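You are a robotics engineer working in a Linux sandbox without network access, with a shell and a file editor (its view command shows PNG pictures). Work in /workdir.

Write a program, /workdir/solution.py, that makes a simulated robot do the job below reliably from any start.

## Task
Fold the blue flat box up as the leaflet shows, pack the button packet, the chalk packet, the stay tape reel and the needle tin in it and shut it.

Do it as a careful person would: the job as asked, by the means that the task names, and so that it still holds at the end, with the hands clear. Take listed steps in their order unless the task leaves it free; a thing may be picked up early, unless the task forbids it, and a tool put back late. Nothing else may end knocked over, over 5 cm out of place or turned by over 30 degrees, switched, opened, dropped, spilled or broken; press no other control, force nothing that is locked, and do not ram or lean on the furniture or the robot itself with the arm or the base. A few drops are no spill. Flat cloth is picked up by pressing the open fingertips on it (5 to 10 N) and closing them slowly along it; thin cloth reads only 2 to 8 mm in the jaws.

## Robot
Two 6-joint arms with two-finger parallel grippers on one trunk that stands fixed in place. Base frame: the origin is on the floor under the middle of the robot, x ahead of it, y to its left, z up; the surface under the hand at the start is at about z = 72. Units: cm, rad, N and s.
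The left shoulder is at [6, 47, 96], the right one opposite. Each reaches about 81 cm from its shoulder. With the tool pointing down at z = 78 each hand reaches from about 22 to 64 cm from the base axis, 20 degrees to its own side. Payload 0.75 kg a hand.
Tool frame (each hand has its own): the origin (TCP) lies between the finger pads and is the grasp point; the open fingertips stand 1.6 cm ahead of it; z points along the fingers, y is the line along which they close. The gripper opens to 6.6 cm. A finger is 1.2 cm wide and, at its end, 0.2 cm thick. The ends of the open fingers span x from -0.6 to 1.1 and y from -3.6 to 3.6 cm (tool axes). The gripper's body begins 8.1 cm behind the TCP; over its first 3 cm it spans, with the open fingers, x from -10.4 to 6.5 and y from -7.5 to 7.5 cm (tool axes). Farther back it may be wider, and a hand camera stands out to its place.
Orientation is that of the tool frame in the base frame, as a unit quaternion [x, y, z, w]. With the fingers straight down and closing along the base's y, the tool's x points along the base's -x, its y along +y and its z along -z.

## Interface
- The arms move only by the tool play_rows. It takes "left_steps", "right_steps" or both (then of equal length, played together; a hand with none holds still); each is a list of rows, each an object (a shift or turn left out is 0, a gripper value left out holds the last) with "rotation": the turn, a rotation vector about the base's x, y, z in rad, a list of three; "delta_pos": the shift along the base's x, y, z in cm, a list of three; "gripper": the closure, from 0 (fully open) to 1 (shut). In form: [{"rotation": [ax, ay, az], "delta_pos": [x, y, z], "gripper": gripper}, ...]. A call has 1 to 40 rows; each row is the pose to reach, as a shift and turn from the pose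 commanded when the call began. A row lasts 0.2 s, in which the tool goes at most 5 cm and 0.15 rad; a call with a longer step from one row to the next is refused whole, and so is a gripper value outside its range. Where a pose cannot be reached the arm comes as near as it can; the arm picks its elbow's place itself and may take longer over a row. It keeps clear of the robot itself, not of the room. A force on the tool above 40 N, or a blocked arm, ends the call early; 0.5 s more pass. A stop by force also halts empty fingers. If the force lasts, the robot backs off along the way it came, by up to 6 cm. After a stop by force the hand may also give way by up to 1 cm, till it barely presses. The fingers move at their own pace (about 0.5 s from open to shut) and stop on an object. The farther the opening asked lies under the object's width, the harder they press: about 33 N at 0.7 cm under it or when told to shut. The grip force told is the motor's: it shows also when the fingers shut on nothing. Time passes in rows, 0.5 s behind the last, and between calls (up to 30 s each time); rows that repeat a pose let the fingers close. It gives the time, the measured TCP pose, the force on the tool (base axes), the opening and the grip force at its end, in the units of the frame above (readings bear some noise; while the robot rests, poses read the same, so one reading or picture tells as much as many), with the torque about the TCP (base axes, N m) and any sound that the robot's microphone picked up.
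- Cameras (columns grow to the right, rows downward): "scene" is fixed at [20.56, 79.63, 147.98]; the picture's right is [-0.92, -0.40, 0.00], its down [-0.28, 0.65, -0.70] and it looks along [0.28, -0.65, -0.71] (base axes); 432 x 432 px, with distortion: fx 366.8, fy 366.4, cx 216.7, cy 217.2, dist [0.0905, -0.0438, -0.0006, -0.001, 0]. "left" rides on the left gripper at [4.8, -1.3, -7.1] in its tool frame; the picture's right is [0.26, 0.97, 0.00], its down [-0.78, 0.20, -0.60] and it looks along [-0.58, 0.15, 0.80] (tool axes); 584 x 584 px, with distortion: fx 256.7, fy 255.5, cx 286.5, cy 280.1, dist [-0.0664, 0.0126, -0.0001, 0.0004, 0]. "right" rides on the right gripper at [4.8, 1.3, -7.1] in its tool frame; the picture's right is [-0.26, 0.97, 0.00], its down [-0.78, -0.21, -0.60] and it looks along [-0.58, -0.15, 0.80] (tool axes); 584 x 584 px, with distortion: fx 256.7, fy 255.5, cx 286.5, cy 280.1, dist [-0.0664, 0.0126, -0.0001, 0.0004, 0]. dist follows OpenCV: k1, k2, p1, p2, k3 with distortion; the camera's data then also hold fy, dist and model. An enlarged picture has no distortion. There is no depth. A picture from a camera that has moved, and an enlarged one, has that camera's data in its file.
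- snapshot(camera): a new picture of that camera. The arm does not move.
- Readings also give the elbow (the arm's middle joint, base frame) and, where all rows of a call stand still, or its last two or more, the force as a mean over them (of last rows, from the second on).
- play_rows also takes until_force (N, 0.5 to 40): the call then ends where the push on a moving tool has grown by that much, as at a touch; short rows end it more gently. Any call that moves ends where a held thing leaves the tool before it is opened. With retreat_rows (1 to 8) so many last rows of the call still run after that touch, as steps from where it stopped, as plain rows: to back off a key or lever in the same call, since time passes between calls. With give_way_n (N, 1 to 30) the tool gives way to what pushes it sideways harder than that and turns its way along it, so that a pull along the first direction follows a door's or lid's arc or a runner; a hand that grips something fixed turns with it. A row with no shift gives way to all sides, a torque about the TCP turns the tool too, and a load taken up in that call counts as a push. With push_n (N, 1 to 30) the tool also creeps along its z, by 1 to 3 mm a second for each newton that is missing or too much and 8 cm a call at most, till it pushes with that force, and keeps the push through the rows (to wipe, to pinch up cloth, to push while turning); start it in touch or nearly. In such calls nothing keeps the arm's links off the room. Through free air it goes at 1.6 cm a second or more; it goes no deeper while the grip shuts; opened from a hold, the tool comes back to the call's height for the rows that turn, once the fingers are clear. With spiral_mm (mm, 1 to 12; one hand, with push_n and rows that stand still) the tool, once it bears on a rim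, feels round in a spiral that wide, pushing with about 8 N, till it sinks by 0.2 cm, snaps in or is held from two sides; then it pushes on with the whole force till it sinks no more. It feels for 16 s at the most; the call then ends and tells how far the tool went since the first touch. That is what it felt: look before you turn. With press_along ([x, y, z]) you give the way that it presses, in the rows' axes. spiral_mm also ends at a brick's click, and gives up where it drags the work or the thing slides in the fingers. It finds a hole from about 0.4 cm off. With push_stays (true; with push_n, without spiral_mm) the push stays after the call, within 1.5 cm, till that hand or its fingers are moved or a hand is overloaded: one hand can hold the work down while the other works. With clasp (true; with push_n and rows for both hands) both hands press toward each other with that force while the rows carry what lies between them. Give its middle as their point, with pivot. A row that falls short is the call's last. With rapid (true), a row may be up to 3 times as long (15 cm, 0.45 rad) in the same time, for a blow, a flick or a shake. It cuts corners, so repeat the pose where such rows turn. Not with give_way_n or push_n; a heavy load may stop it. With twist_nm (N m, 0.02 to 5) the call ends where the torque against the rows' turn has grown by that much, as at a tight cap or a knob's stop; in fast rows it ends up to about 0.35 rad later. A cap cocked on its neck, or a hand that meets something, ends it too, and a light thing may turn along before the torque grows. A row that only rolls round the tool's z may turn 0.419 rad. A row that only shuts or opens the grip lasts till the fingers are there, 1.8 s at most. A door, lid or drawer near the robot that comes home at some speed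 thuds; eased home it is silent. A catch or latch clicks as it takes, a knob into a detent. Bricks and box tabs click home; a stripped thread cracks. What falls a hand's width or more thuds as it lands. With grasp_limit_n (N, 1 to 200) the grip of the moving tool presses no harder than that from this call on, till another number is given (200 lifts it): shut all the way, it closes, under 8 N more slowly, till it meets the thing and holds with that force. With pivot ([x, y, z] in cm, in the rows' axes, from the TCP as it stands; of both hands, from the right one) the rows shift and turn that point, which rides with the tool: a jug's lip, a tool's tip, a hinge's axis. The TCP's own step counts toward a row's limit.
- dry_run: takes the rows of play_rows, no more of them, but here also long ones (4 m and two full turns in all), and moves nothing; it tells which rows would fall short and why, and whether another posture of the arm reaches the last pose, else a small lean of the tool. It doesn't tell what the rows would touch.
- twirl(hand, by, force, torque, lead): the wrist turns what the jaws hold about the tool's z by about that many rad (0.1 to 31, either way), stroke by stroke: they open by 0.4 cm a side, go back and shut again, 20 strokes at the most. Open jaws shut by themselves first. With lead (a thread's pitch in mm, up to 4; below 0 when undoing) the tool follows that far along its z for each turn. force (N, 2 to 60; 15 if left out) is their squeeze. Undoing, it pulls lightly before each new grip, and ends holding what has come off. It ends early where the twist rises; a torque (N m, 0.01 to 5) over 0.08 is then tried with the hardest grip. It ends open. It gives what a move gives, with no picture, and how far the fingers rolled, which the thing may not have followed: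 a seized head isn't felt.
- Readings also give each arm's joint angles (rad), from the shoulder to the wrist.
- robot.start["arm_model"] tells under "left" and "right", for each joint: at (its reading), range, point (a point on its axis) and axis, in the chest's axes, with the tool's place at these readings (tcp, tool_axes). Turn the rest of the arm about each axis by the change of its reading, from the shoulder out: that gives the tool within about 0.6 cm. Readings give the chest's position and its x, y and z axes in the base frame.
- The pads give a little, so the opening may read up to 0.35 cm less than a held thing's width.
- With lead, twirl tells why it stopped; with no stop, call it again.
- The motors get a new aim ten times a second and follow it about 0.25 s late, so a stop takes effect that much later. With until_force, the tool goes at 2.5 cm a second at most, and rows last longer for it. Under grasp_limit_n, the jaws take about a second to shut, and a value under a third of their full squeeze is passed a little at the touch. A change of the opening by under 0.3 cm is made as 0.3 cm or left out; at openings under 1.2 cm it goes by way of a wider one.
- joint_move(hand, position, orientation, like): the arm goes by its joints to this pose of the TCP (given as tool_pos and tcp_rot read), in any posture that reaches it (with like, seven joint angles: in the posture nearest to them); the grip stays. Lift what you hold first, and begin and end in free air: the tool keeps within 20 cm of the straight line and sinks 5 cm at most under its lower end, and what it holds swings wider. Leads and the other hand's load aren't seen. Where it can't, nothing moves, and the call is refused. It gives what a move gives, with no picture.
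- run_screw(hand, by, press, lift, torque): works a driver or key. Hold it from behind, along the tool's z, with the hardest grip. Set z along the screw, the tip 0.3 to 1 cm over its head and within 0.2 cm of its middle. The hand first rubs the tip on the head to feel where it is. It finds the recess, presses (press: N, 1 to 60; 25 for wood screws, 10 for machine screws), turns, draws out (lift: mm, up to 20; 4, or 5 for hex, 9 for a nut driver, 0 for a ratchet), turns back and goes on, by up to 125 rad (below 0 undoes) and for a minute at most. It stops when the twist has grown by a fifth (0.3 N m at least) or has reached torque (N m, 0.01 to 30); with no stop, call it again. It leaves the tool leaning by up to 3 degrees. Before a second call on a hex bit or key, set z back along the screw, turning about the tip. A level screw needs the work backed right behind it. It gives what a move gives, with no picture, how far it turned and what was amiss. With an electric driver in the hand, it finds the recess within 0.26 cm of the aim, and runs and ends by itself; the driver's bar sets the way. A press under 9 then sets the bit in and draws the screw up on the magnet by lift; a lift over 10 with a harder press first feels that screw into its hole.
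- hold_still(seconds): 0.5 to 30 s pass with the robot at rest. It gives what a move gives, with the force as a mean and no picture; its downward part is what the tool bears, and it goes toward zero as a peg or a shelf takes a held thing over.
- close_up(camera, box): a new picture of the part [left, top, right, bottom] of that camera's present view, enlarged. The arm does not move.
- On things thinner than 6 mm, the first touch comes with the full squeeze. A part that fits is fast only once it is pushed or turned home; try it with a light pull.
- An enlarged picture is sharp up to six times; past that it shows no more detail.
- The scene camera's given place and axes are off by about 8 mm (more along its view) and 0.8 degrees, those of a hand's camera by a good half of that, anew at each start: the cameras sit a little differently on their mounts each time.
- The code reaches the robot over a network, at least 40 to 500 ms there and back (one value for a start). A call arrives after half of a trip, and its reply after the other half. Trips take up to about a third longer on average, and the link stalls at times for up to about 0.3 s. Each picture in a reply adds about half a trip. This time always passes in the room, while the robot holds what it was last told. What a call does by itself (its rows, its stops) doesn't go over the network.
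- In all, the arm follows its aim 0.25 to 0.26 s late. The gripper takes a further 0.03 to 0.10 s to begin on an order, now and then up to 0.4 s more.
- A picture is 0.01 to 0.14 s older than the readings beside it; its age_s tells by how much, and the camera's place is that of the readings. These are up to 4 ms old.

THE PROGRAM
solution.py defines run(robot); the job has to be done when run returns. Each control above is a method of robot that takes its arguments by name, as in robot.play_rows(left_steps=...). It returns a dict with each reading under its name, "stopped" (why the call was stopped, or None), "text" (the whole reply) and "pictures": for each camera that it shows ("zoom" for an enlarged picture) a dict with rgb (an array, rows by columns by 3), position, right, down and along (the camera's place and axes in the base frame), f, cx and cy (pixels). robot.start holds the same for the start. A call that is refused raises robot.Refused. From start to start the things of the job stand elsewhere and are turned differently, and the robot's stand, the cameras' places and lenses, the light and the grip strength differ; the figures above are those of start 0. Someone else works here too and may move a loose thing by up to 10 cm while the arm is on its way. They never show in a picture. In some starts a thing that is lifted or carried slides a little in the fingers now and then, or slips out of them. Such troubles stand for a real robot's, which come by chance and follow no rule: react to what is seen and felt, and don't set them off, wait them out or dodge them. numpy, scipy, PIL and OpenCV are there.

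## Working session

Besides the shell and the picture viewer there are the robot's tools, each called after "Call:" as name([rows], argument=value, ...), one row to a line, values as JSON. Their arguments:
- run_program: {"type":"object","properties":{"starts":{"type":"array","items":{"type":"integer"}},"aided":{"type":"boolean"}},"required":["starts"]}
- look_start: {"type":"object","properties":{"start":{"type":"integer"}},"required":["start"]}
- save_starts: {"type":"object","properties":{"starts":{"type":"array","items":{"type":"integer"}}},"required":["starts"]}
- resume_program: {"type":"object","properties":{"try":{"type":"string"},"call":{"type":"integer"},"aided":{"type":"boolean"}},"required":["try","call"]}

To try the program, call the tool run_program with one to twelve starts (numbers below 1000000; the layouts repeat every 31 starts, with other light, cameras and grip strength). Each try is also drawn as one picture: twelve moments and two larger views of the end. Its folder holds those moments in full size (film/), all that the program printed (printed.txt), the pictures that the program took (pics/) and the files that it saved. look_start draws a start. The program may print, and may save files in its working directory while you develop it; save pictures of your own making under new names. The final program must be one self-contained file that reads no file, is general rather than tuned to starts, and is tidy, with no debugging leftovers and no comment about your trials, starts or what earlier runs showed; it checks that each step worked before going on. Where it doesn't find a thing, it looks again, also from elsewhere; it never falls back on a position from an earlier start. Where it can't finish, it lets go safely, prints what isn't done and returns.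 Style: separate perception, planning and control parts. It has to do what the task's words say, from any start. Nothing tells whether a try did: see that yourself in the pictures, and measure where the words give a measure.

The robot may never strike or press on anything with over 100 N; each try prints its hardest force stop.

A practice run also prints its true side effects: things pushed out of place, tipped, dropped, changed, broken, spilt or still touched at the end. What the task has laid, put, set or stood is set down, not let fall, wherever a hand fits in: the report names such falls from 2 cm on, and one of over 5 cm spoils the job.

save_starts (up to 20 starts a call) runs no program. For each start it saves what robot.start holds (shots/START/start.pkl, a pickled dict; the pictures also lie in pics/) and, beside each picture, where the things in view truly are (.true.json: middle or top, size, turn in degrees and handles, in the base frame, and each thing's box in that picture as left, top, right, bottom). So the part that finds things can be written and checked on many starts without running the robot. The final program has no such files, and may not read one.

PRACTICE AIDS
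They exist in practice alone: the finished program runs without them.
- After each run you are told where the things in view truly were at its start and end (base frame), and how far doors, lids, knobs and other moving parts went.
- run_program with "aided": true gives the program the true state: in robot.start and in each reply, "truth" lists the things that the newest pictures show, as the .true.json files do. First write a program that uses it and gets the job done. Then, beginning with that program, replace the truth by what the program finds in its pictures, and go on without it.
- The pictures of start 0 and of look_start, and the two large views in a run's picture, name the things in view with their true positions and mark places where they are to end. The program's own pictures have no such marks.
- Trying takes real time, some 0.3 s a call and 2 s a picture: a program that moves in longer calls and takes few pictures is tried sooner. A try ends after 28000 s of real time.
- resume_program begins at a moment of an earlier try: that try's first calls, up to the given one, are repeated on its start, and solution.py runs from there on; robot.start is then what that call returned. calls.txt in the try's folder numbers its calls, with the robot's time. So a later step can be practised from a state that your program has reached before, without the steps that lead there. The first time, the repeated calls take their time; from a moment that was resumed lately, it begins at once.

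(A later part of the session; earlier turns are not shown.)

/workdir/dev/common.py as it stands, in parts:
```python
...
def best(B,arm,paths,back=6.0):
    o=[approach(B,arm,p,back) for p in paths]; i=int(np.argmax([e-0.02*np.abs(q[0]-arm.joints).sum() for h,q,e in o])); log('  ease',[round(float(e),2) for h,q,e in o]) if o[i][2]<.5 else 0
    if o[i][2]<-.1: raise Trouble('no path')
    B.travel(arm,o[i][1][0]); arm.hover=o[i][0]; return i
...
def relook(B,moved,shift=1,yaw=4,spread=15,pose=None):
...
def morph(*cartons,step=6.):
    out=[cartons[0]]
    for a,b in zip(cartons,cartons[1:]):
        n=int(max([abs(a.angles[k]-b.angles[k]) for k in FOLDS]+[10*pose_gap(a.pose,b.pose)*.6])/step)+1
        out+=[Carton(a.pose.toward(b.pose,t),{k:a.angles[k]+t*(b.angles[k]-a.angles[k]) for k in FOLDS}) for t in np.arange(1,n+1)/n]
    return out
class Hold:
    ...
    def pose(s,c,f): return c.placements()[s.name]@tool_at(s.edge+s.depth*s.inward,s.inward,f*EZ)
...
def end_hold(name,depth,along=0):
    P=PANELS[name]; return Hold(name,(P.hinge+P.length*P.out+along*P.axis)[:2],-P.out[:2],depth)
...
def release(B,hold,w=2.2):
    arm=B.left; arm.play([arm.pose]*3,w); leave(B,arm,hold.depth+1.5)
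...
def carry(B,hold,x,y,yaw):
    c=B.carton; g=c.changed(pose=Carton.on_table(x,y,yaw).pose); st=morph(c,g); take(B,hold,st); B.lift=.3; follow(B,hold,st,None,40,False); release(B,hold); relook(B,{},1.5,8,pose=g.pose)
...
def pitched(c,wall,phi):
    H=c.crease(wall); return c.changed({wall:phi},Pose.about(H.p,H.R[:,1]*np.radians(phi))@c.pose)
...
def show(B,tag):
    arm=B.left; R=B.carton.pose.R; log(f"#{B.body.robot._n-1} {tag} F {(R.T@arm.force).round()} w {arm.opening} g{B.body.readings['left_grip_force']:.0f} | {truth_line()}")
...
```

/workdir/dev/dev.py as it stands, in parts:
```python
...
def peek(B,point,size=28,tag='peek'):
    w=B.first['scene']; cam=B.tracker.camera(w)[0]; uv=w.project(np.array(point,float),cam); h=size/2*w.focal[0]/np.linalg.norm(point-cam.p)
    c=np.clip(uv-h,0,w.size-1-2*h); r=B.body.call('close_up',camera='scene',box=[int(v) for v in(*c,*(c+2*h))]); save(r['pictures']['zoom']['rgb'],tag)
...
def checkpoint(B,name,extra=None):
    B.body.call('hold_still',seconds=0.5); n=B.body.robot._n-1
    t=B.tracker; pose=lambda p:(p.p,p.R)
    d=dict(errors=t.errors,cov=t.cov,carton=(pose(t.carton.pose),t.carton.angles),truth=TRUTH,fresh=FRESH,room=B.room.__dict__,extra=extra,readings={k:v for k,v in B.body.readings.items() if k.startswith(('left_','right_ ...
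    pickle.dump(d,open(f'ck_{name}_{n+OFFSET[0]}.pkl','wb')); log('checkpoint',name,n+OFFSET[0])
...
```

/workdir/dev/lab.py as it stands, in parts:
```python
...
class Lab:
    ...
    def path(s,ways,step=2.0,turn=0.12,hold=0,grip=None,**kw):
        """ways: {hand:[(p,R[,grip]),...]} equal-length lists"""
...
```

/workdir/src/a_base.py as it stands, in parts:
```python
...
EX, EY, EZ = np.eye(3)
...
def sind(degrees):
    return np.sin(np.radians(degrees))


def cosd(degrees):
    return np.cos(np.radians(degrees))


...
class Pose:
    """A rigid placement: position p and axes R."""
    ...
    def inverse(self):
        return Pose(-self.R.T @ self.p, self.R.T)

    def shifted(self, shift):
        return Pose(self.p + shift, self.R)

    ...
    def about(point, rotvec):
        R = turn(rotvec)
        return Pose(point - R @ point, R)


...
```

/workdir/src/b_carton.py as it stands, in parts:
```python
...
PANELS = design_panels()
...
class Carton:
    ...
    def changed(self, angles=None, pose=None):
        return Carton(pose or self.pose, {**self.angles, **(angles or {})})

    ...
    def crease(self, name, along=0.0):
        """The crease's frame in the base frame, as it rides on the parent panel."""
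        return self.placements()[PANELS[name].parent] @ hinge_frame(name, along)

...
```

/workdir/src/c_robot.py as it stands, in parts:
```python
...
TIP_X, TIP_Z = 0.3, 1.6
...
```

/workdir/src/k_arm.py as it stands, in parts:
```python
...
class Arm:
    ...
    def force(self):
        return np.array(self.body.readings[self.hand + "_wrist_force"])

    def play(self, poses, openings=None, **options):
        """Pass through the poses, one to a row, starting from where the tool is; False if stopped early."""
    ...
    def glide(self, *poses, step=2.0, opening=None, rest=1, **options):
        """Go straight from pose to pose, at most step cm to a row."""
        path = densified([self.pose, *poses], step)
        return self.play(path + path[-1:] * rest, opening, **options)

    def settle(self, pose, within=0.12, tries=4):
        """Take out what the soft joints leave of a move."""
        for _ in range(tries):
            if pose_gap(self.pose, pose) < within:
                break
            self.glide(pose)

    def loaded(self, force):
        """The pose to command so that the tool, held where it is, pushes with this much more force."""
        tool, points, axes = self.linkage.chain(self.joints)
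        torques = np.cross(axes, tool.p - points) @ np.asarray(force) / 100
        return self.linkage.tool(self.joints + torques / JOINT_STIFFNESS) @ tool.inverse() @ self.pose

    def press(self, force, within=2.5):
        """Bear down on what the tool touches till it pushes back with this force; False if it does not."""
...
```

```bash
cd /workdir && cat dev/dev.py dev/common.py dev/x.py mk.py sheet.py tmp/t.py tmp/u.py dev/off.py
```

```text
import pickle, time, base64, zlib, traceback
np.set_printoptions(precision=2, suppress=True, linewidth=170)
LOG=open('log.txt','w'); TRUTH={}; FRESH=[]; NV=[0]
def log(*a):
    print(*a,file=LOG); LOG.flush()
def short(n): return n.replace('blue flat box','').strip() or 'box'
ABBR={n:''.join(w[0] for w in n.split()).upper() for n in FOLDS}; ABBR['lid']='LID'; ABBR['lid flap']='FLAP'
_call=Body.call; CALLS=[]
def _logged(self,control,**a):
    r=_call(self,control,**a)
    CALLS.append((control,a,{k:v for k,v in r.items() if k not in('pictures','truth')}))
    if r.get('truth'):
        FRESH[:]=[short(t['name']) for t in r['truth']]
        for t in r['truth']: TRUTH[short(t['name'])]=t
    extra=[l[:130] for l in r['text'].split('\n') if not l.startswith(('left_','right_','chest','clock','left joints','right joints','stops so far')) and 'as much as was asked' not in l]
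    if control in('play_rows','joint_move','hold_still') and (extra or r['stopped']): log('   !',self.robot._n-1,control,r['stopped'] or '',[e for e in extra if not r['stopped'] or r['stopped'][:20] not in e])
    return r
Body.call=_logged
def fmt(angles): return ' '.join(f'{ABBR[n]}={v:.0f}' for n,v in angles.items() if abs(v)>1.5)
def truth_line():
    if 'box' not in TRUTH: return ''
    b=TRUTH['box']; return f"T({b['centre'][0]},{b['centre'][1]},{b['yaw']:.0f}{' tilt %d'%b['tilt'] if b['tilt'] else ''}) "+fmt({n:TRUTH[n]['now'] for n in FOLDS if n in FRESH and 'now' in TRUTH[n]})
def est(B,tag=''):
    c=B.carton; log(f"#{B.body.robot._n-1} {tag} E({c.pose.p[0]:.1f},{c.pose.p[1]:.1f},{c.pose.yaw:.1f}) {fmt(c.angles)} | {truth_line()}")
def state(B,arm,tag,frame,aim=None):
    p=frame.inverse()@arm.pose; s=''
    if aim is not None: s=f'err {frame.R.T@(arm.pose.p-aim.p)} {np.degrees(frame.R.T@rotvec_of(arm.pose.R@aim.R.T)).round(1)}'
    log(f"#{B.body.robot._n-1} {tag} tip {p([TIP_X,0,TIP_Z])} {s} F {(frame.R.T@arm.force).round(0)} w {arm.opening} g {B.body.readings[arm.hand+'_grip_force']:.0f} | {truth_line()}")
def draw(pic,cam,carton):
    im=pic.rgb.copy(); ch,pts,J,e=edge_evidence(pic,cam,carton,3)
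    for uv,m in zip(pic.project(pts,cam),e): cv2.circle(im,tuple(int(v) for v in uv*16),16,(255,255,0) if abs(m)<2.5 else (255,0,0),-1,cv2.LINE_AA,4)
    return im
def save(im,tag):
    NV[0]+=1; cv2.imwrite(f'v_{NV[0]:03d}_{tag}.jpg',im[...,::-1])
_follow=follow_carton; LOOKS=[]
def follow_carton(tracker,pictures,*a,**k):
    before=copy.copy(tracker); share=_follow(tracker,pictures,*a,**k)
    if DRAW:
        for p in pictures: save(draw(p,tracker.camera(p)[0],tracker.carton),'fit')
    return share
DRAW=False
def peek(B,point,size=28,tag='peek'):
    w=B.first['scene']; cam=B.tracker.camera(w)[0]; uv=w.project(np.array(point,float),cam); h=size/2*w.focal[0]/np.linalg.norm(point-cam.p)
    c=np.clip(uv-h,0,w.size-1-2*h); r=B.body.call('close_up',camera='scene',box=[int(v) for v in(*c,*(c+2*h))]); save(r['pictures']['zoom']['rgb'],tag)
def handpic(B,arm,tag='hand'): save(B.body.call('snapshot',camera=arm.hand)['pictures'][arm.hand]['rgb'],tag)
def checkpoint(B,name,extra=None):
    B.body.call('hold_still',seconds=0.5); n=B.body.robot._n-1
    t=B.tracker; pose=lambda p:(p.p,p.R)
    d=dict(errors=t.errors,cov=t.cov,carton=(pose(t.carton.pose),t.carton.angles),truth=TRUTH,fresh=FRESH,room=B.room.__dict__,extra=extra,readings={k:v for k,v in B.body.readings.items() if k.startswith(('left_','right_'))},start=B.start)
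    pickle.dump(d,open(f'ck_{name}_{n+OFFSET[0]}.pkl','wb')); log('checkpoint',name,n+OFFSET[0])
OFFSET=[0]
class Shim:
    def __init__(s,robot,start): s.__dict__.update(_r=robot,start=start)
    def __getattr__(s,k): return getattr(s._r,k)
def begin(robot,cls=None):
    cls=cls or Bench
    if not globals().get('CK'):
        B=cls(robot); B.start={k:v for k,v in robot.start.items() if k!='truth'}
        B.start['pictures']={k:{**v,'rgb':np.zeros_like(v['rgb'])} for k,v in B.start['pictures'].items()}
        for t in robot.start.get('truth',[]): TRUTH[short(t['name'])]=t; FRESH.append(short(t['name']))
        return B
    d=pickle.loads(zlib.decompress(base64.b64decode(CK))); B=cls(Shim(robot,d['start'])); B.start=d['start']; B.body.readings.update(d['readings'])
    t=B.tracker; t.errors=d['errors']; t.cov=d['cov']; t.carton=Carton(Pose(*d['carton'][0]),d['carton'][1]); TRUTH.update(d['truth']); FRESH[:]=d['fresh']; B.room.__dict__.update(d['room']); B.extra=d['extra']
    OFFSET[0]=CKN-(robot._n-1)
    return B
def run(robot):
    t0=time.time(); B=begin(robot,globals().get('Job'))
    try: experiment(B)
    except Exception: log(traceback.format_exc())
    pickle.dump(CALLS,open('calls.pkl','wb'))
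    log(f"end #{robot._n-1} clock {B.body.readings['clock']} real {time.time()-t0:.0f}")
def approach(B,arm,path,back=6.0):
    hover=path[0].shifted(-back*path[0].R[:,2]); top=hover.shifted(EZ*max(0,B.ceiling()-hover.p[2]))
    full=densified([top,top,hover,*path],2.0); q,ease=path_merit(arm.linkage,B.room,*stacked(full)); return hover,q,ease
def best(B,arm,paths,back=6.0):
    o=[approach(B,arm,p,back) for p in paths]; i=int(np.argmax([e-0.02*np.abs(q[0]-arm.joints).sum() for h,q,e in o])); log('  ease',[round(float(e),2) for h,q,e in o]) if o[i][2]<.5 else 0
    if o[i][2]<-.1: raise Trouble('no path')
    B.travel(arm,o[i][1][0]); arm.hover=o[i][0]; return i
def dirs(t): return np.array([cosd(t),0,sind(t)]),np.array([-sind(t),0,cosd(t)])
def pry_pose(C,a,lean,w,flip,lift=0.0):
    e,up=dirs(lean)
    return C@tool_at(np.array([-a,0,.15+lift])+e*w/2,-up,flip*e)
def pry_plan(L,a,th0,lean0,lean1):
    def ws(th,lean):
        E=L*np.array([cosd(th),sind(th)])-[-a,.15]
        return E@[cosd(lean),sind(lean)]+.15*sind(th-lean),E@[-sind(lean),cosd(lean)]
    s0=ws(th0,lean0)[1]; out=[]
    for lean in np.linspace(lean0,lean1,int(abs(lean1-lean0)/3)+2):
        ths=np.arange(th0,min(lean+90,181),.25); th=ths[np.argmin([abs(ws(t,lean)[1]-s0) for t in ths])]; out.append((lean,th,ws(th,lean)[0]))
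    return s0,out
def leave(B,arm,back=5):
    p=arm.pose.shifted(-back*arm.pose.R[:,2]); arm.glide(p,p.shifted(EZ*max(.5,B.ceiling()+1-p.p[2])))
def relook(B,moved,shift=1,yaw=4,spread=15,pose=None):
    B.tracker.expect(B.carton.changed(moved,pose),shift,yaw,{**{n:3 for n in FOLDS if B.carton.angles[n]>3},**{n:spread for n in moved}}); s=B.look(); est(B,f'look {s:.2f}')
def rest_of(peak): return float(np.interp(peak,[0,13,136,159,180],[0,0,70,90,108]))
def pry(B,name,top=40,a=.6,push=25,N=(6,7,8,8,8),stage=8.2,along=0,inward=6.):
    arm=B.left; c=B.carton; C=c.crease(name,along); L=PANELS[name].length; th0=c.angles[name]; w=a+L*cosd(th0); l0=-np.degrees(.3/w); I=C.inverse(); ay=C.R[:,1]
    f=(1,-1)[best(B,arm,[[pry_pose(C,a,l,w,f) for l in(l0,top/2,top)] for f in(1,-1)])]
    above=pry_pose(C,a,l0+1.3,w+.45,f,.4); arm.glide(above,opening=w+.45,grasp_limit_n=200); arm.settle(above,.15,2)
    tip=lambda s:arm.pose([TIP_X,s*f*arm.opening/2,TIP_Z]); M=lambda:B.body.readings['left_wrist_torque']@ay; g=lambda:B.body.readings['left_grip_force']
    arm.play([above.shifted(-.65*EZ)]*2); want=push*EZ+inward*C.R[:,0]; arm.press(want,3.5); x0=I(tip(-1))[0]
    arm.play([arm.pose],arm.opening-1.8,grasp_limit_n=5)
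    for k in range(5):
        if M()<.12: break
        arm.play([Pose.about(tip(-1),ay*np.radians(.8))@arm.loaded(.6*(arm.force-want))])
    tr=[f"PRY {ABBR[name]} {th0:.0f} in {x0:.2f}>{I(tip(-1))[[0,2]]} out {I(tip(1))[[0,2]]} k{k} M {M():.2f} F {(C.R.T@arm.force).round()} g{g():.0f}:"]
    p0=arm.pose; piv=tip(-1); w0=arm.opening; l=0; peak=th0; n=0
    while l<top:
        p0=arm.loaded(.6*(arm.force-want)); piv=tip(-1); l+=stage
        arm.play([Pose.about(piv,-ay*np.radians(stage))@p0],w0-1.8,grasp_limit_n=N[min(n,len(N)-1)]); n+=1
        tr.append(f"{TRUTH[name]['now']:.0f}/g{g():.0f}/{arm.opening-w0:.2f}/{arm.force@C.R[:,0]:.0f},{arm.force[2]:.0f}/{I(tip(-1))[0]:.1f}")
        if arm.opening<w0-.8: break
        o=I(tip(1)); peak=np.degrees(np.arctan2(o[2]+.15+L*sind(th0)*0,o[0]))+th0
    log(' '.join(tr))
    arm.play([arm.loaded(EZ*arm.force[2]).shifted(.3*EZ)]*2); e=f*arm.pose.R[:,1]; p=arm.pose.shifted(.5*EZ+.5*e); arm.play([p,p],min(6.6,arm.opening+1.2),grasp_limit_n=200); leave(B,arm)
    relook(B,{name:max(th0,rest_of(peak))})
def tips(B,arm,C,f,tag,name):
    p=C.inverse()@arm.pose; w=arm.opening; z=p.R[:,2]
    log(f"#{B.body.robot._n-1} {tag} lean {np.degrees(np.arctan2(z[0],-z[2])):.1f} in {p([TIP_X,-f*w/2,TIP_Z])[[0,2]]} out {p([TIP_X,f*w/2,TIP_Z])[[0,2]]} F {(C.R.T@arm.force).round(0)} M {(C.R.T@B.body.readings['left_wrist_torque'])[1]:.2f} w {w} g {B.body.readings['left_grip_force']:.0f} | {truth_line()}")
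SHOW=False
def morph(*cartons,step=6.):
    out=[cartons[0]]
    for a,b in zip(cartons,cartons[1:]):
        n=int(max([abs(a.angles[k]-b.angles[k]) for k in FOLDS]+[10*pose_gap(a.pose,b.pose)*.6])/step)+1
        out+=[Carton(a.pose.toward(b.pose,t),{k:a.angles[k]+t*(b.angles[k]-a.angles[k]) for k in FOLDS}) for t in np.arange(1,n+1)/n]
    return out
class Hold:
    def __init__(s,name,edge,inward,depth): s.name,s.edge,s.inward,s.depth=name,np.array([*edge,0.]),unit([*inward,0.]),depth
    def pose(s,c,f): return c.placements()[s.name]@tool_at(s.edge+s.depth*s.inward,s.inward,f*EZ)
    def point(s,c): return c.placements()[s.name](s.edge)
def end_hold(name,depth,along=0):
    P=PANELS[name]; return Hold(name,(P.hinge+P.length*P.out+along*P.axis)[:2],-P.out[:2],depth)
def ear_hold(name,depth=2.,reach=3.4):
    P=PANELS[name]; sx=np.sign(P.hinge[0]); return Hold(name,(sx*13.7,P.hinge[1]+P.out[1]*reach),(-sx,0),depth)
def take(B,hold,states,w=2.0):
    arm=B.left; c=B.carton
    def entry(f):
        p=hold.pose(states[0],f); tilt=np.linalg.norm(rotvec_of(p.R@hold.pose(c,f).R.T)); extra=hold.depth*np.tan(tilt)
        return p.shifted(hold.point(c)-hold.point(states[0])+f*p.R[:,1]*extra/2),extra
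    f=(1,-1)[best(B,arm,[[entry(f)[0]]+[hold.pose(s,f) for s in states] for f in(1,-1)],back=hold.depth+3)]; e,extra=entry(f); w+=extra; hold.f=f
    pre=e.shifted(-(hold.depth+.8)*e.R[:,2]); arm.glide(arm.hover,pre,opening=w,grasp_limit_n=200); arm.settle(pre,.15,2); arm.glide(e,step=1)
    p=hold.pose(states[0],f).shifted(.1*EZ)
    if extra>.2:
        up=p.shifted(f*p.R[:,1]*(w/2-.15)); arm.play([e.toward(up,k) for k in(.33,.66,1)]+[up.toward(p,k) for k in(.33,.66,1,1,1)],[w]*3+[w*.66,w*.33,0,0,0])
    else: arm.play([p]*3,0)
    B.lift=.1; log(f"TAKE {ABBR[hold.name]} f{f} w {arm.opening} F {arm.force.round()}")
def follow(B,hold,states,bear=5,stage=5,show=True):
    arm=B.left; R=B.carton.pose.R
    for idx in np.array_split(np.arange(1,len(states)),max(1,round((len(states)-1)/stage))):
        path=[hold.pose(states[i],hold.f).shifted(B.lift*EZ) for i in idx]
        ok=arm.play(path+path[-1:])
        if show: log(f"#{B.body.robot._n-1}  aim {fmt({k:v for k,v in states[idx[-1]].angles.items() if abs(v-states[0].angles[k])>.1})} lift {B.lift:.1f} F {(R.T@arm.force).round()} M {(R.T@B.body.readings['left_wrist_torque']).round(2)} w {arm.opening} | {truth_line()}")
        if not ok: return False
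        if bear is not None: B.lift+=np.clip((arm.force[2]-bear)/30,-.3,.4)
    return True
def release(B,hold,w=2.2):
    arm=B.left; arm.play([arm.pose]*3,w); leave(B,arm,hold.depth+1.5)
def bend(B,hold,angles,first=None,last=None,bear=5,pk=False,look=True):
    c=B.carton; s0=c.changed(first or {}); s1=s0.changed(angles); rest={k:max(c.angles[k],rest_of(v)) for k,v in angles.items()}
    s2=c.changed({**rest,**(last or {})}); out=morph(s0,s1); take(B,hold,out); follow(B,hold,out,bear,show=SHOW)
    if pk: peek(B,hold.point(s1),30)
    follow(B,hold,morph(s1,s2),bear,stage=20,show=False); release(B,hold)
    if look: relook(B,{**{k:c.angles[k] for k in first or {}},**rest},1.5,8)
def carry(B,hold,x,y,yaw):
    c=B.carton; g=c.changed(pose=Carton.on_table(x,y,yaw).pose); st=morph(c,g); take(B,hold,st); B.lift=.3; follow(B,hold,st,None,40,False); release(B,hold); relook(B,{},1.5,8,pose=g.pose)
def fold_side(B,name):
    for k in range(5):
        if B.carton.angles[name]>14: break
        pry(B,name,32 if B.carton.angles[name]>5 else 40)
    if B.carton.angles[name]<40: bend(B,end_hold(name,1.7),{name:100},{name:45},{name:48})
    bend(B,end_hold(name,3.2),{name:141})
def startup(B):
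    B.travel(B.right,B.right.linkage.solve(np.array([30,-42,102.]),axes_from(-EZ,EY))[0])
    log(B.find_blank()); est(B,'found'); checkpoint(B,'found')
def pitched(c,wall,phi):
    H=c.crease(wall); return c.changed({wall:phi},Pose.about(H.p,H.R[:,1]*np.radians(phi))@c.pose)
def ease_of(B,hold,states): return max(approach(B,B.left,[hold.pose(s,f) for s in states])[2] for f in(1,-1))
def show(B,tag):
    arm=B.left; R=B.carton.pose.R; log(f"#{B.body.robot._n-1} {tag} F {(R.T@arm.force).round()} w {arm.opening} g{B.body.readings['left_grip_force']:.0f} | {truth_line()}")
def fold_over(B,hold,pinched,flat,first=None,pk=False):
    arm=B.left; c=B.carton; s0=c.changed(first or {}); s1=s0.changed(pinched); s2=s0.changed(flat); out=morph(s0,s1)
    take(B,hold,out); follow(B,hold,out,7,show=SHOW); f=hold.f; name=hold.name
    axis=s1.placements()[name].R@PANELS[name].axis; inward=np.cross(EZ,-axis); inward*=-1
    arm.press(12*EZ,3); show(B,'preload')
    p=arm.pose; tip=p([TIP_X,-f*arm.opening/2,TIP_Z]) ; side=f if (p.R[:,1]*f)[2]>0 else -f
    tip=p([TIP_X,side*arm.opening/2,TIP_Z]); elev=np.degrees(np.arcsin(-p.R[2,2])); poses=[]; ws=[]
    for b in np.linspace(0,82-elev,8)[1:]:
        w=.9+(hold.depth+.4)*sind(b); R=turn(-axis*np.radians(b))@p.R; poses.append(Pose(tip-R@[TIP_X,side*w/2,TIP_Z],R)); ws.append(w)
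    arm.play(poses+poses[-1:],ws+ws[-1:]); show(B,'turned')
    if pk: peek(B,tip,22)
    local=hold.edge+hold.depth*hold.inward; d=s2.placements()[name](local)-s1.placements()[name](local)
    arm.play([arm.pose.shifted(d*k) for k in(.5,1,1)]); show(B,'down'); arm.press(20*EZ,4); show(B,'pressed')
    p=arm.pose; arm.glide(p.shifted(2*EZ-1.2*unit([*d[:2],0])),p.shifted(5*EZ-2.5*unit([*d[:2],0]))); leave(B,arm,1)
    relook(B,{k:rest_of(v) for k,v in flat.items()},1.5,8)
SHOW=True
def experiment(B):
    carry(B,end_hold('right side',2.5),41,30,-27)
    n='inner wall'; t='wall top'
    for k in range(3):
        pry(B,n,40,a=.5); c=B.carton
        if c.angles[n]+c.angles[t]>13: break
    d=(45-c.angles[n]-c.angles[t])/2
    bend(B,end_hold(n,1.7),{n:65,t:60},{n:c.angles[n]+d,t:c.angles[t]+d}); checkpoint(B,'iw')
    fold_over(B,end_hold(n,2.4),{n:74,t:74},{n:95,t:90},pk=True); checkpoint(B,'L')
#!/usr/bin/env python3
"""mk.py experiment.py [run checkpoint] : dev build.  mk.py final : tidy build"""
import sys,glob,zlib,base64,os
src=''.join(open(f).read() for f in sorted(glob.glob('/workdir/src/*.py')))
if sys.argv[1]!='final':
    src+=open('/workdir/dev/dev.py').read()+'\n'+''.join(open(f).read()+'\n' for f in sys.argv[1].split(','))
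    if len(sys.argv)>2:
        r=(sys.argv[2].split('s')+['*'])[:2]; f=glob.glob(f'/workdir/runs/{int(r[0]):03d}_start{r[1]}/ck_{sys.argv[3]}_*.pkl')[0]; n=int(f[:-4].split('_')[-1])
        src+=f"\nCK={base64.b64encode(zlib.compress(open(f,'rb').read()))!r}\nCKN={n}\n"; print('resume',f.split('/')[-2],n)
compile(src,'solution.py','exec'); open('/workdir/solution.py','w').write(src)
#!/usr/bin/env python3
"""sheet.py [run-substring] [pattern...] : contact sheet of the pictures of the last (or given) run -> tmp/s.png"""
import sys,glob,os,argparse
from PIL import Image,ImageDraw
ap=argparse.ArgumentParser(); ap.add_argument('-r',default=''); ap.add_argument('-c',type=int,default=3); ap.add_argument('-s',type=int,default=440); ap.add_argument('-o',default='tmp/s.png'); ap.add_argument('-g',type=float,default=1.0); ap.add_argument('-q',action='store_true'); ap.add_argument('pat',nargs='*')
a=ap.parse_args()
d=sorted([x for x in glob.glob('/workdir/runs/*') if a.r in os.path.basename(x)],key=lambda x:int(os.path.basename(x).split('_')[0]))[-1]
fs=[f for f in sorted(glob.glob(d+'/pics/*.png')) if not os.path.basename(f).startswith('000')]+sorted(glob.glob(d+'/v_*.png'))+sorted(glob.glob(d+'/v_*.jpg'))
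if a.pat: fs=[f for f in fs if any(p in os.path.basename(f) for p in a.pat)]
if not a.q and os.path.exists(d+'/log.txt'): print(open(d+'/log.txt').read())
print(d,len(fs))
if fs:
    n=len(fs); c=min(a.c,n); W=Image.new('RGB',(c*a.s,((n+c-1)//c)*a.s))
    for i,f in enumerate(fs):
        im=Image.open(f).convert('RGB').resize((a.s,a.s),Image.LANCZOS)
        if a.g!=1: im=im.point(lambda v:255*(v/255)**a.g)
        ImageDraw.Draw(im).text((3,3),os.path.basename(f)[:-4],fill=(255,255,0)); W.paste(im,((i%c)*a.s,(i//c)*a.s))
    W.save('/workdir/'+a.o)
import pickle,glob,sys,types
exec(''.join(open(f).read() for f in sorted(glob.glob('/workdir/src/*.py'))))
exec(open('/workdir/dev/common.py').read())
np.set_printoptions(precision=2,suppress=True,linewidth=190)
def bench(run,name):
    d=pickle.load(open(glob.glob(f'/workdir/runs/{run:03d}*/ck_{name}_*.pkl')[0],'rb')); B=Bench(types.SimpleNamespace(start=d['start']))
    B.body.readings.update(d['readings']); t=B.tracker; t.errors=d['errors']; t.cov=d['cov']; t.carton=Carton(Pose(*d['carton'][0]),d['carton'][1]); return B
exec(open('/workdir/tmp/t.py').read())
B=bench(33,'ears'); c0=B.carton
for x,y,yaw in[(38.1,25,-35),(40,28,-30),(42,30,-25),(42,30,-15),(40,28,-20),(40,32,-15),(40,28,-40),(43,34,-10)]:
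    c=c0.changed(pose=Carton.on_table(x,y,yaw).pose)
    print(x,y,yaw,np.array([ease_of(B,*pitch_plan(c,'front wall',e+' side',75,b)) for e in('left','right') for b in(25,35,45)]))
import pickle,glob,os,sys,time,json
for f in sorted(glob.glob('/workdir/src/*.py')): exec(compile(open(f).read(),f,'exec'))
np.set_printoptions(precision=2, suppress=True, linewidth=170)
def load(run):
    d=glob.glob('/workdir/runs/'+run)[0]; rec=pickle.load(open(d+'/rec.pkl','rb'))
    fs=[f for f in sorted(glob.glob(d+'/pics/*.png'),key=lambda f:int(os.path.basename(f).split('_')[0])) if not os.path.basename(f).startswith('000')][-len(rec):]
    for r,f in zip(rec,fs): r['pic']['rgb']=cv2.imread(f)[...,::-1].copy(); r['file']=f
    return rec
def truth_carton(T):
    b=T['box']; return Carton.on_table(*b['centre'][:2],b['yaw'],{n:T[n]['now'] for n in FOLDS if n in T})
def draw(pic,cam,carton,k=1):
    im=cv2.resize((pic.rgb*(1-.35*pic.hidden[...,None])+np.array([40,0,0])*pic.hidden[...,None]).astype('u1'),None,fx=k,fy=k,interpolation=cv2.INTER_CUBIC); ch,pts,J,e=edge_evidence(pic,cam,carton,3)
    for uv,m in zip(pic.project(pts,cam),e): cv2.circle(im,tuple(int(v) for v in ((uv+.5)*k-.5)*16),16,(255,255,0) if abs(m)<2.5 else (255,0,0),-1,cv2.LINE_AA,4)
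    return im
```

View /workdir/tmp/leaf1.png

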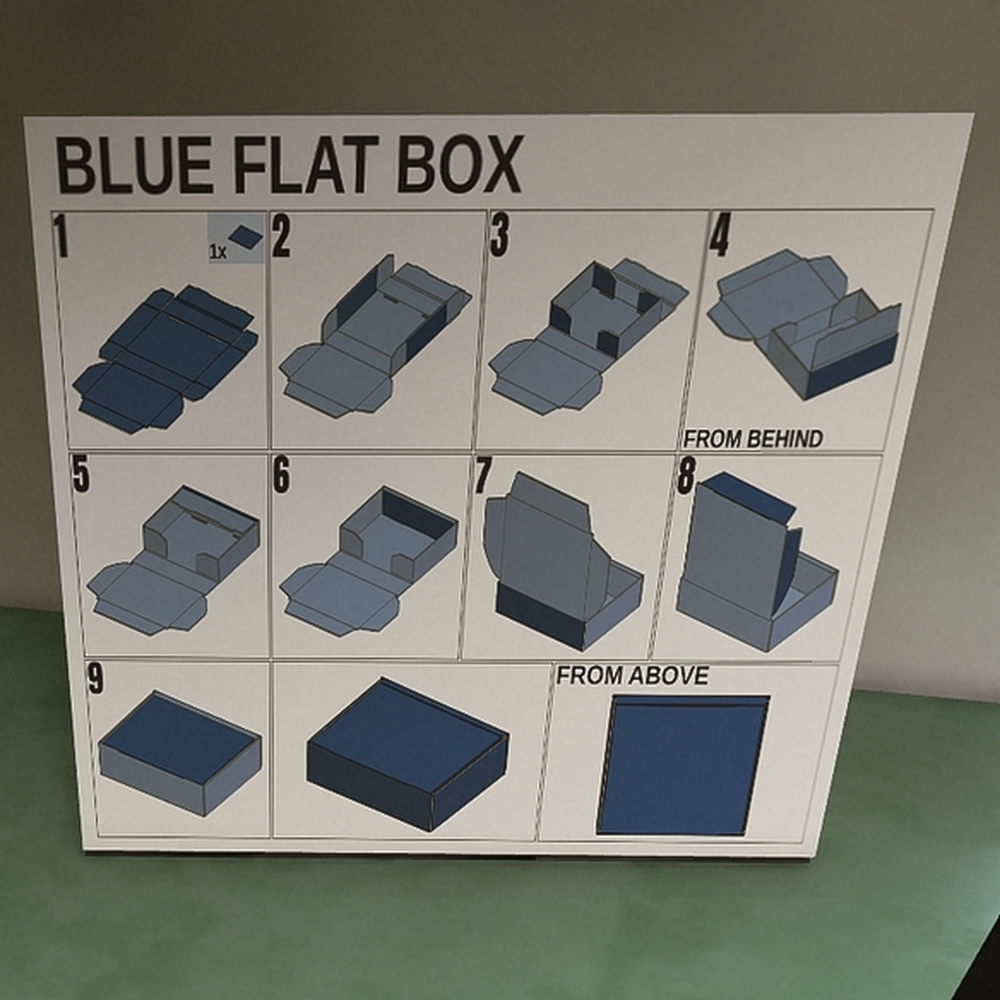

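View /workdir/start0/pics/000_scene.png

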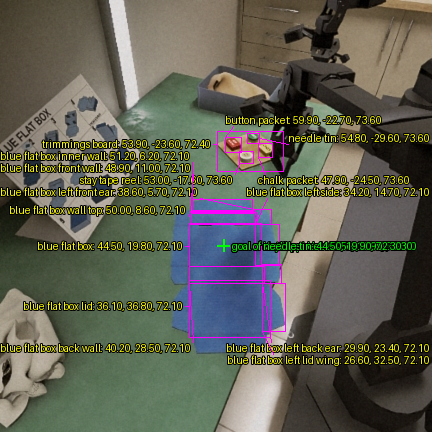

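```bash
cd /workdir && ls runs | tail -8 && ls runs/035* | head -20 && cat runs/035*/log.txt && grep -n "def pitch_plan" -A22 runs/035*/solution.py 2>/dev/null | cut -c1-260 | head -50; cat runs/036*/printed.txt | tail -5
```

```text
029_start7
030_start7
031_start7
032_start19
033_start19
034_start19
035_start19
036_start19
calls.pkl
calls.txt
ck_pitched_235.pkl
film
film.png
log.txt
pics
printed.txt
solution.py
v_001_peek.jpg
[-0.91 -0.42  0.  ]
  ease [0.07, 0.04]
TAKE RS f1 w 0.2 F [ 4. -2.  0.]
#7  aim FW=19 RS=75 lift 0.1 F [ 8. -0. -1.] M [-0.3   0.05 -0.07] w 0.2 | T(37.5,24.2,-35 tilt 10) FW=10 LS=68 LFE=77 LBE=77 RS=75 RFE=77 RBE=76
#8  aim FW=38 RS=83 lift -0.1 F [ 7. -1. -1.] M [-0.25  0.11 -0.07] w 0.2 | T(36.8,23.6,-33 tilt 13) FW=10 WT=2 LS=68 LFE=77 LBE=77 RS=83 RFE=77 RBE=76
#9  aim FW=56 RS=85 lift -0.2 F [-7.  2.  3.] M [-0.27  0.06 -0.07] w 0.2 | T(36.2,22.9,-33 tilt 21) FW=11 WT=5 IW=4 BW=-2 LS=68 LFE=77 LBE=77 RS=87 RFE=77 RBE=76
#10  aim FW=75 RS=85 lift -0.3 F [-7.  5.  8.] M [-0.52  0.4   0.05] w 0.22 | T(35.8,22.1,-32 tilt 24) FW=22 WT=3 BW=-2 LS=68 LFE=77 LBE=77 RS=84 RFE=70 RBE=76
#16 look 0.50 E(36.4,23.2,-31.7) FW=8 LS=68 LFE=79 LBE=77 RS=68 RFE=76 RBE=77 | T(36.2,23.4,-32) FW=7 LS=68 LFE=77 LBE=76 RS=67 RFE=62 RBE=76
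checkpoint pitched 235
end #17 clock 352.1 real 44
1181:def pitch_plan(c,wall,side,peak,back=35,depth=3.6):
1182-    sx=np.sign(PANELS[side].hinge[0]); o=PANELS[wall].out[1]; d=np.array([-sx*cosd(back),o*sind(back)]); tip=np.array([sx*(13.85-depth),o*4.8]); L=depth/cosd(back)
1183-    return Hold(side,tip-d*L,d,L),[pitched(c.changed({side:min(85,c.angles[side]+a*.4)}),wall,a) for a in np.linspace(0,peak,int(peak/6)+1)]
1184-def ease_of(B,hold,states): return max(approach(B,B.left,[hold.pose(s,f) for s in states])[2] for f in(1,-1))
1185-def pitch(B,wall,peak=60,pk=False):
1186-    c=B.carton; hold,out=max([pitch_plan(c,wall,s+' side',peak,b) for s in('left','right') for b in(25,35,45)],key=lambda p:ease_of(B,*p)); log(hold.inward)
1187-    take(B,hold,out); follow(B,hold,out,4,3)
1188-    if pk: peek(B,c.pose.p+5*EZ,50)
1189-    follow(B,hold,out[::-1],4,20,False); release(B,hold); relook(B,{wall:rest_of(peak)},1.5,8)
1190-
1191-SHOW=True
1192-def experiment(B):
1193-    pitch(B,'front wall',75,pk=True); checkpoint(B,'pitched')
1194-
1195-
1196-CK=b'eJzs3QVUVeni+H0VFUUHMWFUFLsRMDH2QVBRMbATkTgSIo1gd2MfW+wYu1ufg91id3d35/+wn3MQdebO/O5dvmvWu76fddcFPHufvffTuadf+ona0DSq3rqS8Rm1kZFhkVG6+DyhMV3Du9t7+4VFau27xoREB/lERvp018Vn9Y7U+oWFRkVHxvhF6ybo4jOoR+rizUP95SETdB5pBuvc0vrqhuqa6Up6pPUoMFgXmCE+g39093Bt8inpOl
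1197-CKN=218
```

```bash
cd /workdir
cat > dev/x.py <<'E'
def pitch_plan(c,wall,side,peak,back=15,depth=1.9,lag=25):
    sx=np.sign(PANELS[side].hinge[0]); o=PANELS[wall].out[1]; d=np.array([-sx*cosd(back),o*sind(back)]); tip=np.array([sx*(13.85-depth),o*6.2]); L=depth/cosd(back)
    hold=Hold(side,tip-d*L,d,L); up=c.changed({side:88}); A=np.linspace(0,peak,int(peak/5)+1); ax=c.crease(wall).R[:,1]
    def poses(f):
        out=[]
        for a in A:
            p=hold.pose(pitched(up,wall,a),f); out.append(Pose.about(p([TIP_X,0,TIP_Z-L/2]),-ax*np.radians(np.interp(a,[0,10,40,90],[0,-3,-3,lag])))@p)
        return out
    return hold,up,A,poses
def pitch(B,wall,peak=88,pk=False,bear=16):
    c=B.carton; arm=B.left; R=c.pose.R
    opts=[(pitch_plan(c,wall,s+' side',peak),f) for s in('left','right') for f in(1,-1)]
    i=best(B,arm,[[o[0].pose(c,f)]+o[3](f) for o,f in opts]); (hold,up,A,poses),f=opts[i]; hold.f=f; path=poses(f)
    e=hold.pose(c,f); pre=e.shifted(-2.8*e.R[:,2]); arm.glide(arm.hover,pre,opening=1.6,grasp_limit_n=200); arm.settle(pre,.15,2); arm.glide(e,step=1); arm.play([e]*3,0); show(B,'took')
    arm.play([hold.pose(s,f) for s in morph(c,up)[1:]]+[path[0]]); show(B,'up')
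    arm.press(8*EZ,3); lift=arm.pose.p[2]-path[0].p[2]; show(B,f'lift {lift:.2f}')
    for idx in np.array_split(np.arange(1,len(A)),9):
        more=np.clip(arm.force[2]-bear,-5,5); d=arm.loaded(more*.6*EZ)@arm.pose.inverse()
        rows=[d@path[k].shifted(lift*EZ) for k in idx]
        ok=arm.play(rows+rows[-1:]); show(B,f'aim {A[idx[-1]]:.0f} err {R.T@(arm.pose.p-path[idx[-1]].p)} M {(R.T@B.body.readings["left_wrist_torque"])[0]:.2f}')
        if not ok: break
    if pk: peek(B,c.pose.p+8*EZ,55)
    arm.play([arm.loaded(EZ*arm.force[2])]); rows=[p.shifted(.3*EZ) for p in path[::-2]]; arm.play(rows+rows[-1:]+[hold.pose(c,f).shifted(.3*EZ)]*2); show(B,'back')
    release(B,hold); relook(B,{wall:rest_of(peak)},1.5,8)
def experiment(B):
    carry(B,end_hold('right side',2.5),41,30,-27); checkpoint(B,'p2')
    pitch(B,'front wall',88,pk=True); checkpoint(B,'pitched')
E
./mk.py dev/common.py,dev/x.py 33 ears
```

```text
resume 033_start19 218
```

Call:
resume_program(try="033_start19", call=218, aided=true)

```text
start 19: the program ran to its end; ended at 379 s after 40 calls; force stops 0; side effects: none; picture: runs/037_start19/film.png
truly, at the start (base frame, cm): blue flat box middle [36.4, 19.9, 72.1], turned -59.0 degrees; button packet middle [41.5, -10.7, 73.6], turned -169.0 degrees; blue flat box inside top [36.5, 20.0, 72.3], turned -59.0 degrees; chalk packet middle [34.7, -20.9, 73.6], turned -169.0 degrees; stay tape reel middle [33.0, -12.4, 73.6], turned -169.0 degrees; needle tin middle [43.2, -19.2, 73.6], turned -169.0 degrees; blue flat box right side middle [42.2, 10.0, 72.1], turned to 0.0 degrees (shut 90.0, open 0.0); blue flat box front wall middle [28.0, 14.9, 72.1], turned to -0.0 degrees (shut 90.0, open 0.0); blue flat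 box back wall middle [44.8, 24.9, 72.1], turned to -0.0 degrees (shut 90.0, open 0.0); blue flat box right back ear middle [50.6, 15.0, 72.1], turned to 0.0 degrees (shut 90.0, open 0.0); blue flat box right front ear middle [33.6, 4.9, 72.1], turned to -0.0 degrees (shut 90.0, open 0.0); blue flat box wall top middle [25.6, 13.5, 72.1], turned to -0.0 degrees (shut 90.0, open 0.0); blue flat box left side middle [30.5, 29.8, 72.1], turned to 0.0 degrees (shut 90.0, open 0.0); blue flat box inner wall middle [23.4, 12.2, 72.1], turned to 0.0 degrees (shut 90.0, open 0.0); blue flat box left back ear middle [38.9, 34.7, 72.1], turned to 0.0 degrees (shut 90.0, open 0.0); blue flat box left front ear middle [21.9, 24.7, 72.1], turned to -0.0 degrees (shut 90.0, open 0.0)
truly, at the end (base frame, cm): blue flat box middle [39.7, 27.2, 72.2], turned -21.0 degrees; button packet middle [41.5, -10.7, 73.6], turned -169.0 degrees; blue flat box inside top [39.8, 27.4, 72.3], turned -21.0 degrees; chalk packet middle [34.7, -20.9, 73.6], turned -169.0 degrees; stay tape reel middle [33.0, -12.4, 73.6], turned -169.0 degrees; needle tin middle [43.2, -19.2, 73.6], turned -169.0 degrees; blue flat box right back ear middle [49.6, 31.7, 75.3], turned to 75.4 degrees (shut 90.0, open 0.0); blue flat box right side middle [49.1, 23.7, 74.3], turned to 67.7 degrees (shut 90.0, open 0.0); blue flat box right front ear middle [44.2, 15.5, 75.0], turned to 37.9 degrees (shut 90.0, open 0.0); blue flat box back wall middle [43.2, 36.4, 72.2], turned to 0.0 degrees (shut 90.0, open 0.0); blue flat box left back ear middle [35.3, 37.2, 75.3], turned to 76.1 degrees (shut 90.0, open 0.0); blue flat box front wall middle [36.3, 18.1, 72.5], turned to 8.8 degrees (shut 90.0, open 0.0);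 blue flat box left front ear middle [30.0, 22.6, 75.4], turned to 75.9 degrees (shut 90.0, open 0.0); blue flat box left side middle [30.3, 30.8, 74.3], turned to 67.9 degrees (shut 90.0, open 0.0); blue flat box wall top middle [35.3, 15.6, 72.9], turned to 0.4 degrees (shut 90.0, open 0.0); blue flat box right lid wing middle [56.4, 41.6, 72.2], turned to 1.1 degrees (shut 90.0, open 0.0)
truly, parts that move: blue flat box right side turns from 90 (shut) to 0 (open) degrees: 0 at the start, 0 to 89.8 on the way, 67.7 at the end; blue flat box front wall turns from 90 (shut) to 0 (open) degrees: -0 at the start, -0 to 29.9 on the way, 8.8 at the end; blue flat box back wall turns from 90 (shut) to 0 (open) degrees: -0 at the start, -3.5 to 7.3 on the way, 0 at the end; blue flat box right back ear turns from 90 (shut) to 0 (open) degrees: 0 at the start, 0 to 75.6 on the way, 75.4 at the end; blue flat box right front ear turns from 90 (shut) to 0 (open) degrees: -0 at the start, -0 to 77.4 on the way, 37.9 at the end; blue flat box wall top turns from 90 (shut) to 0 (open) degrees: -0 at the start, -0 to 4.6 on the way, 0.4 at the end; blue flat box left side turns from 90 (shut) to 0 (open) degrees: 0 at the start, 0 to 67.9 on the way, 67.9 at the end; blue flat box inner wall turns from 90 (shut) to 0 (open) degrees: 0 at the start, 0 to 6 on the way, 1 at the end
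```

```bash
cd /workdir && ./sheet.py v_ -s 600
```

```text
  ease [0.04, 0.04]
TAKE RS f1 w 0.2 F [-6.  4.  0.]
#10 look 0.85 E(41.1,29.6,-26.9) LS=68 LFE=78 LBE=77 RS=68 RFE=78 RBE=77 | T(40.8,29.7,-27) LS=68 LFE=77 LBE=77 RS=67 RFE=77 RBE=76
checkpoint p2 229
  ease [-1.63, -0.51, -0.04, -0.08]
#16 took F [ 3.  0. -0.] w 0.2 g23 | T(40.8,29.6,-27) LS=68 LFE=77 LBE=76 RS=68 RFE=77 RBE=76
#17 up F [ 7. -0. -2.] w 0.2 g23 | T(41.0,29.6,-27 tilt 1) LS=68 LFE=77 LBE=76 RS=87 RFE=77 RBE=76
#23 lift 0.09 F [-1.  0.  6.] w 0.2 g23 | T(41.5,29.2,-27) LS=68 LFE=77 LBE=76 RS=89 RFE=77 RBE=76
#24 aim 10 err [ 0.17  0.23 -0.1 ] M -0.24 F [-0.  2.  7.] w 0.2 g23 | T(40.8,29.2,-26 tilt 3) FW=3 LS=68 LFE=77 LBE=76 RS=89 RFE=77 RBE=76
#25 aim 21 err [-0.33  0.11 -0.08] M -0.23 F [-4.  3.  7.] w 0.2 g24 | T(40.2,29.2,-27 tilt 10) FW=10 LS=68 LFE=77 LBE=76 RS=87 RFE=77 RBE=76
#26 aim 31 err [-0.22  0.4  -0.02] M -0.40 F [-3.  4. 10.] w 0.22 g23 | T(40.1,29.0,-27 tilt 16) FW=16 LS=68 LFE=77 LBE=76 RS=85 RFE=64 RBE=76
#27 aim 41 err [0.02 0.49 0.1 ] M -0.17 F [-5.  5. 15.] w 0.28 g23 | T(39.9,28.7,-27 tilt 26) FW=26 LS=68 LFE=77 LBE=76 RS=80 RFE=66 RBE=76
#28 aim 52 err [0.13 0.85 0.32] M -0.06 F [-6.  8. 18.] w 0.34 g23 | T(39.8,28.4,-27 tilt 30) FW=30 LS=68 LFE=77 LBE=76 RS=79 RFE=67 RBE=76
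#29 aim 62 err [-0.72 -1.93 -1.17] M -0.24 F [-6.  3.  4.] w 0.22 g24 | T(37.0,24.0,-25 tilt 4) FW=4 BW=-4 LS=68 LFE=76 LBE=76 RS=86 RFE=19 RBE=75
#30 aim 72 err [-0.24 -0.56 -0.14] M -0.62 F [-8.  3.  7.] w 0.24 g23 | T(37.8,24.6,-25 tilt 8) FW=4 WT=2 IW=3 BW=-3 LS=68 LFE=76 LBE=76 RS=85 RFE=19 RBE=75
#31 aim 83 err [ 0.03 -0.3   0.81] M -1.61 F [-11.   3.  21.] w 0.32 g22 | T(38.0,24.5,-25 tilt 12) FW=5 WT=3 IW=4 BW=-3 LS=68 LFE=76 LBE=76 RS=82 RFE=19 RBE=75
#32 aim 88 err [ 0.51 -0.3   1.46] M -1.98 F [-14.   3.  28.] w 0.38 g22 | T(38.6,24.3,-27 tilt 15) FW=4 WT=5 IW=6 BW=-3 LS=68 LFE=76 LBE=76 RS=82 RFE=19 RBE=75
#35 back F [-10.  -0.   2.] w 0.2 g23 | T(40.0,27.2,-21 tilt 12) FW=8 BW=7 LS=68 LFE=76 LBE=76 RS=68 RFE=38 RBE=75
#39 look 0.71 E(40.0,27.2,-20.8) FW=11 LS=68 LFE=77 LBE=76 RS=69 RFE=78 RBE=77 | T(39.7,27.2,-21) FW=9 LS=68 LFE=76 LBE=76 RS=68 RFE=38 RBE=75
checkpoint pitched 258
end #40 clock 379.2 real 92

/workdir/runs/037_start19 1
```

```bash
cd /workdir && python3 - <<'E'
s=open('dev/x.py').read()
s=s.replace("back=15,depth=1.9,lag=25","back=22,depth=1.9,lag=25").replace("up=c.changed({side:88})","up=c.changed({side:70})")
s=s.replace("arm.press(8*EZ,3)","arm.press(14*EZ,3)")
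s=s.replace("rows=[d@path[k].shifted(lift*EZ) for k in idx]","lift=arm.pose.p[2]-path[idx[0]-1].p[2]; rows=[d@path[k].shifted(lift*EZ) for k in idx]")
s=s.replace("    carry(B,end_hold('right side',2.5),41,30,-27); checkpoint(B,'p2')\n","")
open('dev/x.py','w').write(s)
E
./mk.py dev/common.py,dev/x.py 37 p2
```

```text
resume 037_start19 229
```

Call:
resume_program(try="037_start19", call=229, aided=true)

```text
start 19: the program ran to its end; ended at 344 s after 0 calls; force stops 0; side effects: none; picture: runs/038_start19/film.png
truly, at the start (base frame, cm): blue flat box middle [36.4, 19.9, 72.1], turned -59.0 degrees; button packet middle [41.5, -10.7, 73.6], turned -169.0 degrees; blue flat box inside top [36.5, 20.0, 72.3], turned -59.0 degrees; chalk packet middle [34.7, -20.9, 73.6], turned -169.0 degrees; stay tape reel middle [33.0, -12.4, 73.6], turned -169.0 degrees; needle tin middle [43.2, -19.2, 73.6], turned -169.0 degrees; blue flat box right side middle [42.2, 10.0, 72.1], turned to 0.0 degrees (shut 90.0, open 0.0); blue flat box front wall middle [28.0, 14.9, 72.1], turned to -0.0 degrees (shut 90.0, open 0.0); blue flat box back wall middle [44.8, 24.9, 72.1], turned to -0.0 degrees (shut 90.0, open 0.0); blue flat box right back ear middle [50.6, 15.0, 72.1], turned to 0.0 degrees (shut 90.0, open 0.0); blue flat box right front ear middle [33.6, 4.9, 72.1], turned to -0.0 degrees (shut 90.0, open 0.0); blue flat box wall top middle [25.6, 13.5, 72.1], turned to -0.0 degrees (shut 90.0, open 0.0); blue flat box left side middle [30.5, 29.8, 72.1], turned to 0.0 degrees (shut 90.0, open 0.0); blue flat box inner wall middle [23.4, 12.2, 72.1], turned to 0.0 degrees (shut 90.0, open 0.0); blue flat box left back ear middle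 [38.9, 34.7, 72.1], turned to 0.0 degrees (shut 90.0, open 0.0); blue flat box left front ear middle [21.9, 24.7, 72.1], turned to -0.0 degrees (shut 90.0, open 0.0)
truly, at the end (base frame, cm): blue flat box middle [40.8, 29.7, 72.2], turned -27.0 degrees; button packet middle [41.5, -10.7, 73.6], turned -169.0 degrees; blue flat box inside top [40.9, 29.8, 72.3], turned -27.0 degrees; chalk packet middle [34.7, -20.9, 73.6], turned -169.0 degrees; stay tape reel middle [33.0, -12.4, 73.6], turned -169.0 degrees; needle tin middle [43.2, -19.2, 73.6], turned -169.0 degrees; blue flat box right side middle [49.7, 25.1, 74.3], turned to 67.4 degrees (shut 90.0, open 0.0); blue flat box right front ear middle [43.9, 19.4, 75.4], turned to 77.4 degrees (shut 90.0, open 0.0); blue flat box right back ear middle [51.1, 33.0, 75.3], turned to 75.6 degrees (shut 90.0, open 0.0); blue flat box front wall middle [36.3, 20.9, 72.2], turned to -0.0 degrees (shut 90.0, open 0.0); blue flat box back wall middle [45.2, 38.4, 72.2], turned to 0.0 degrees (shut 90.0, open 0.0); blue flat box left front ear middle [30.7, 26.1, 75.4], turned to 76.9 degrees (shut 90.0, open 0.0); blue flat box left back ear middle [37.5, 40.0, 75.3], turned to 76.6 degrees (shut 90.0, open 0.0); blue flat box wall top middle [35.1, 18.5, 72.2], turned to 0.1 degrees (shut 90.0, open 0.0); blue flat box left side middle [31.8, 34.2, 74.3], turned to 67.9 degrees (shut 90.0, open 0.0); blue flat box inner wall middle [33.9, 16.2, 72.2], turned to 0.1 degrees (shut 90.0, open 0.0)
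truly, parts that move: blue flat box right side turns from 90 (shut) to 0 (open) degrees: 0 at the start, 0 to 68.1 on the way, 67.4 at the end; blue flat box front wall turns from 90 (shut) to 0 (open) degrees: -0 at the start, -0 to -0 on the way, -0 at the end; blue flat box back wall turns from 90 (shut) to 0 (open) degrees: -0 at the start, -0.2 to 0.2 on the way, 0 at the end; blue flat box right back ear turns from 90 (shut) to 0 (open) degrees: 0 at the start, 0 to 75.6 on the way, 75.6 at the end; blue flat box right front ear turns from 90 (shut) to 0 (open) degrees: -0 at the start, -0 to 77.4 on the way, 77.4 at the end; blue flat box wall top turns from 90 (shut) to 0 (open) degrees: -0 at the start, -0 to 0.1 on the way, 0.1 at the end; blue flat box left side turns from 90 (shut) to 0 (open) degrees: 0 at the start, 0 to 67.9 on the way, 67.9 at the end; blue flat box inner wall turns from 90 (shut) to 0 (open) degrees: 0 at the start, 0 to 0.1 on the way, 0.1 at the end
```

```bash
cd /workdir && ./sheet.py v_ -s 600
```

```text
  ease [-1.4, -1.26, -0.89, -0.9]
Traceback (most recent call last):
  File "solution.py", line 1071, in run
    try: experiment(B)
         ~~~~~~~~~~^^^
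  File "solution.py", line 1225, in experiment
    pitch(B,'front wall',88,pk=True); checkpoint(B,'pitched')
    ~~~~~^^^^^^^^^^^^^^^^^^^^^^^^^^^
  File "solution.py", line 1212, in pitch
    i=best(B,arm,[[o[0].pose(c,f)]+o[3](f) for o,f in opts]); (hold,up,A,poses),f=opts[i]; hold.f=f; path=poses(f)
  File "solution.py", line 1081, in best
    if o[i][2]<-.1: raise Trouble('no path')
                    ^^^^^^^^^^^^^^^^^^^^^^^^
<run_path>.Trouble: no path

end #0 clock 0.0 real 0

/workdir/runs/038_start19 0
```

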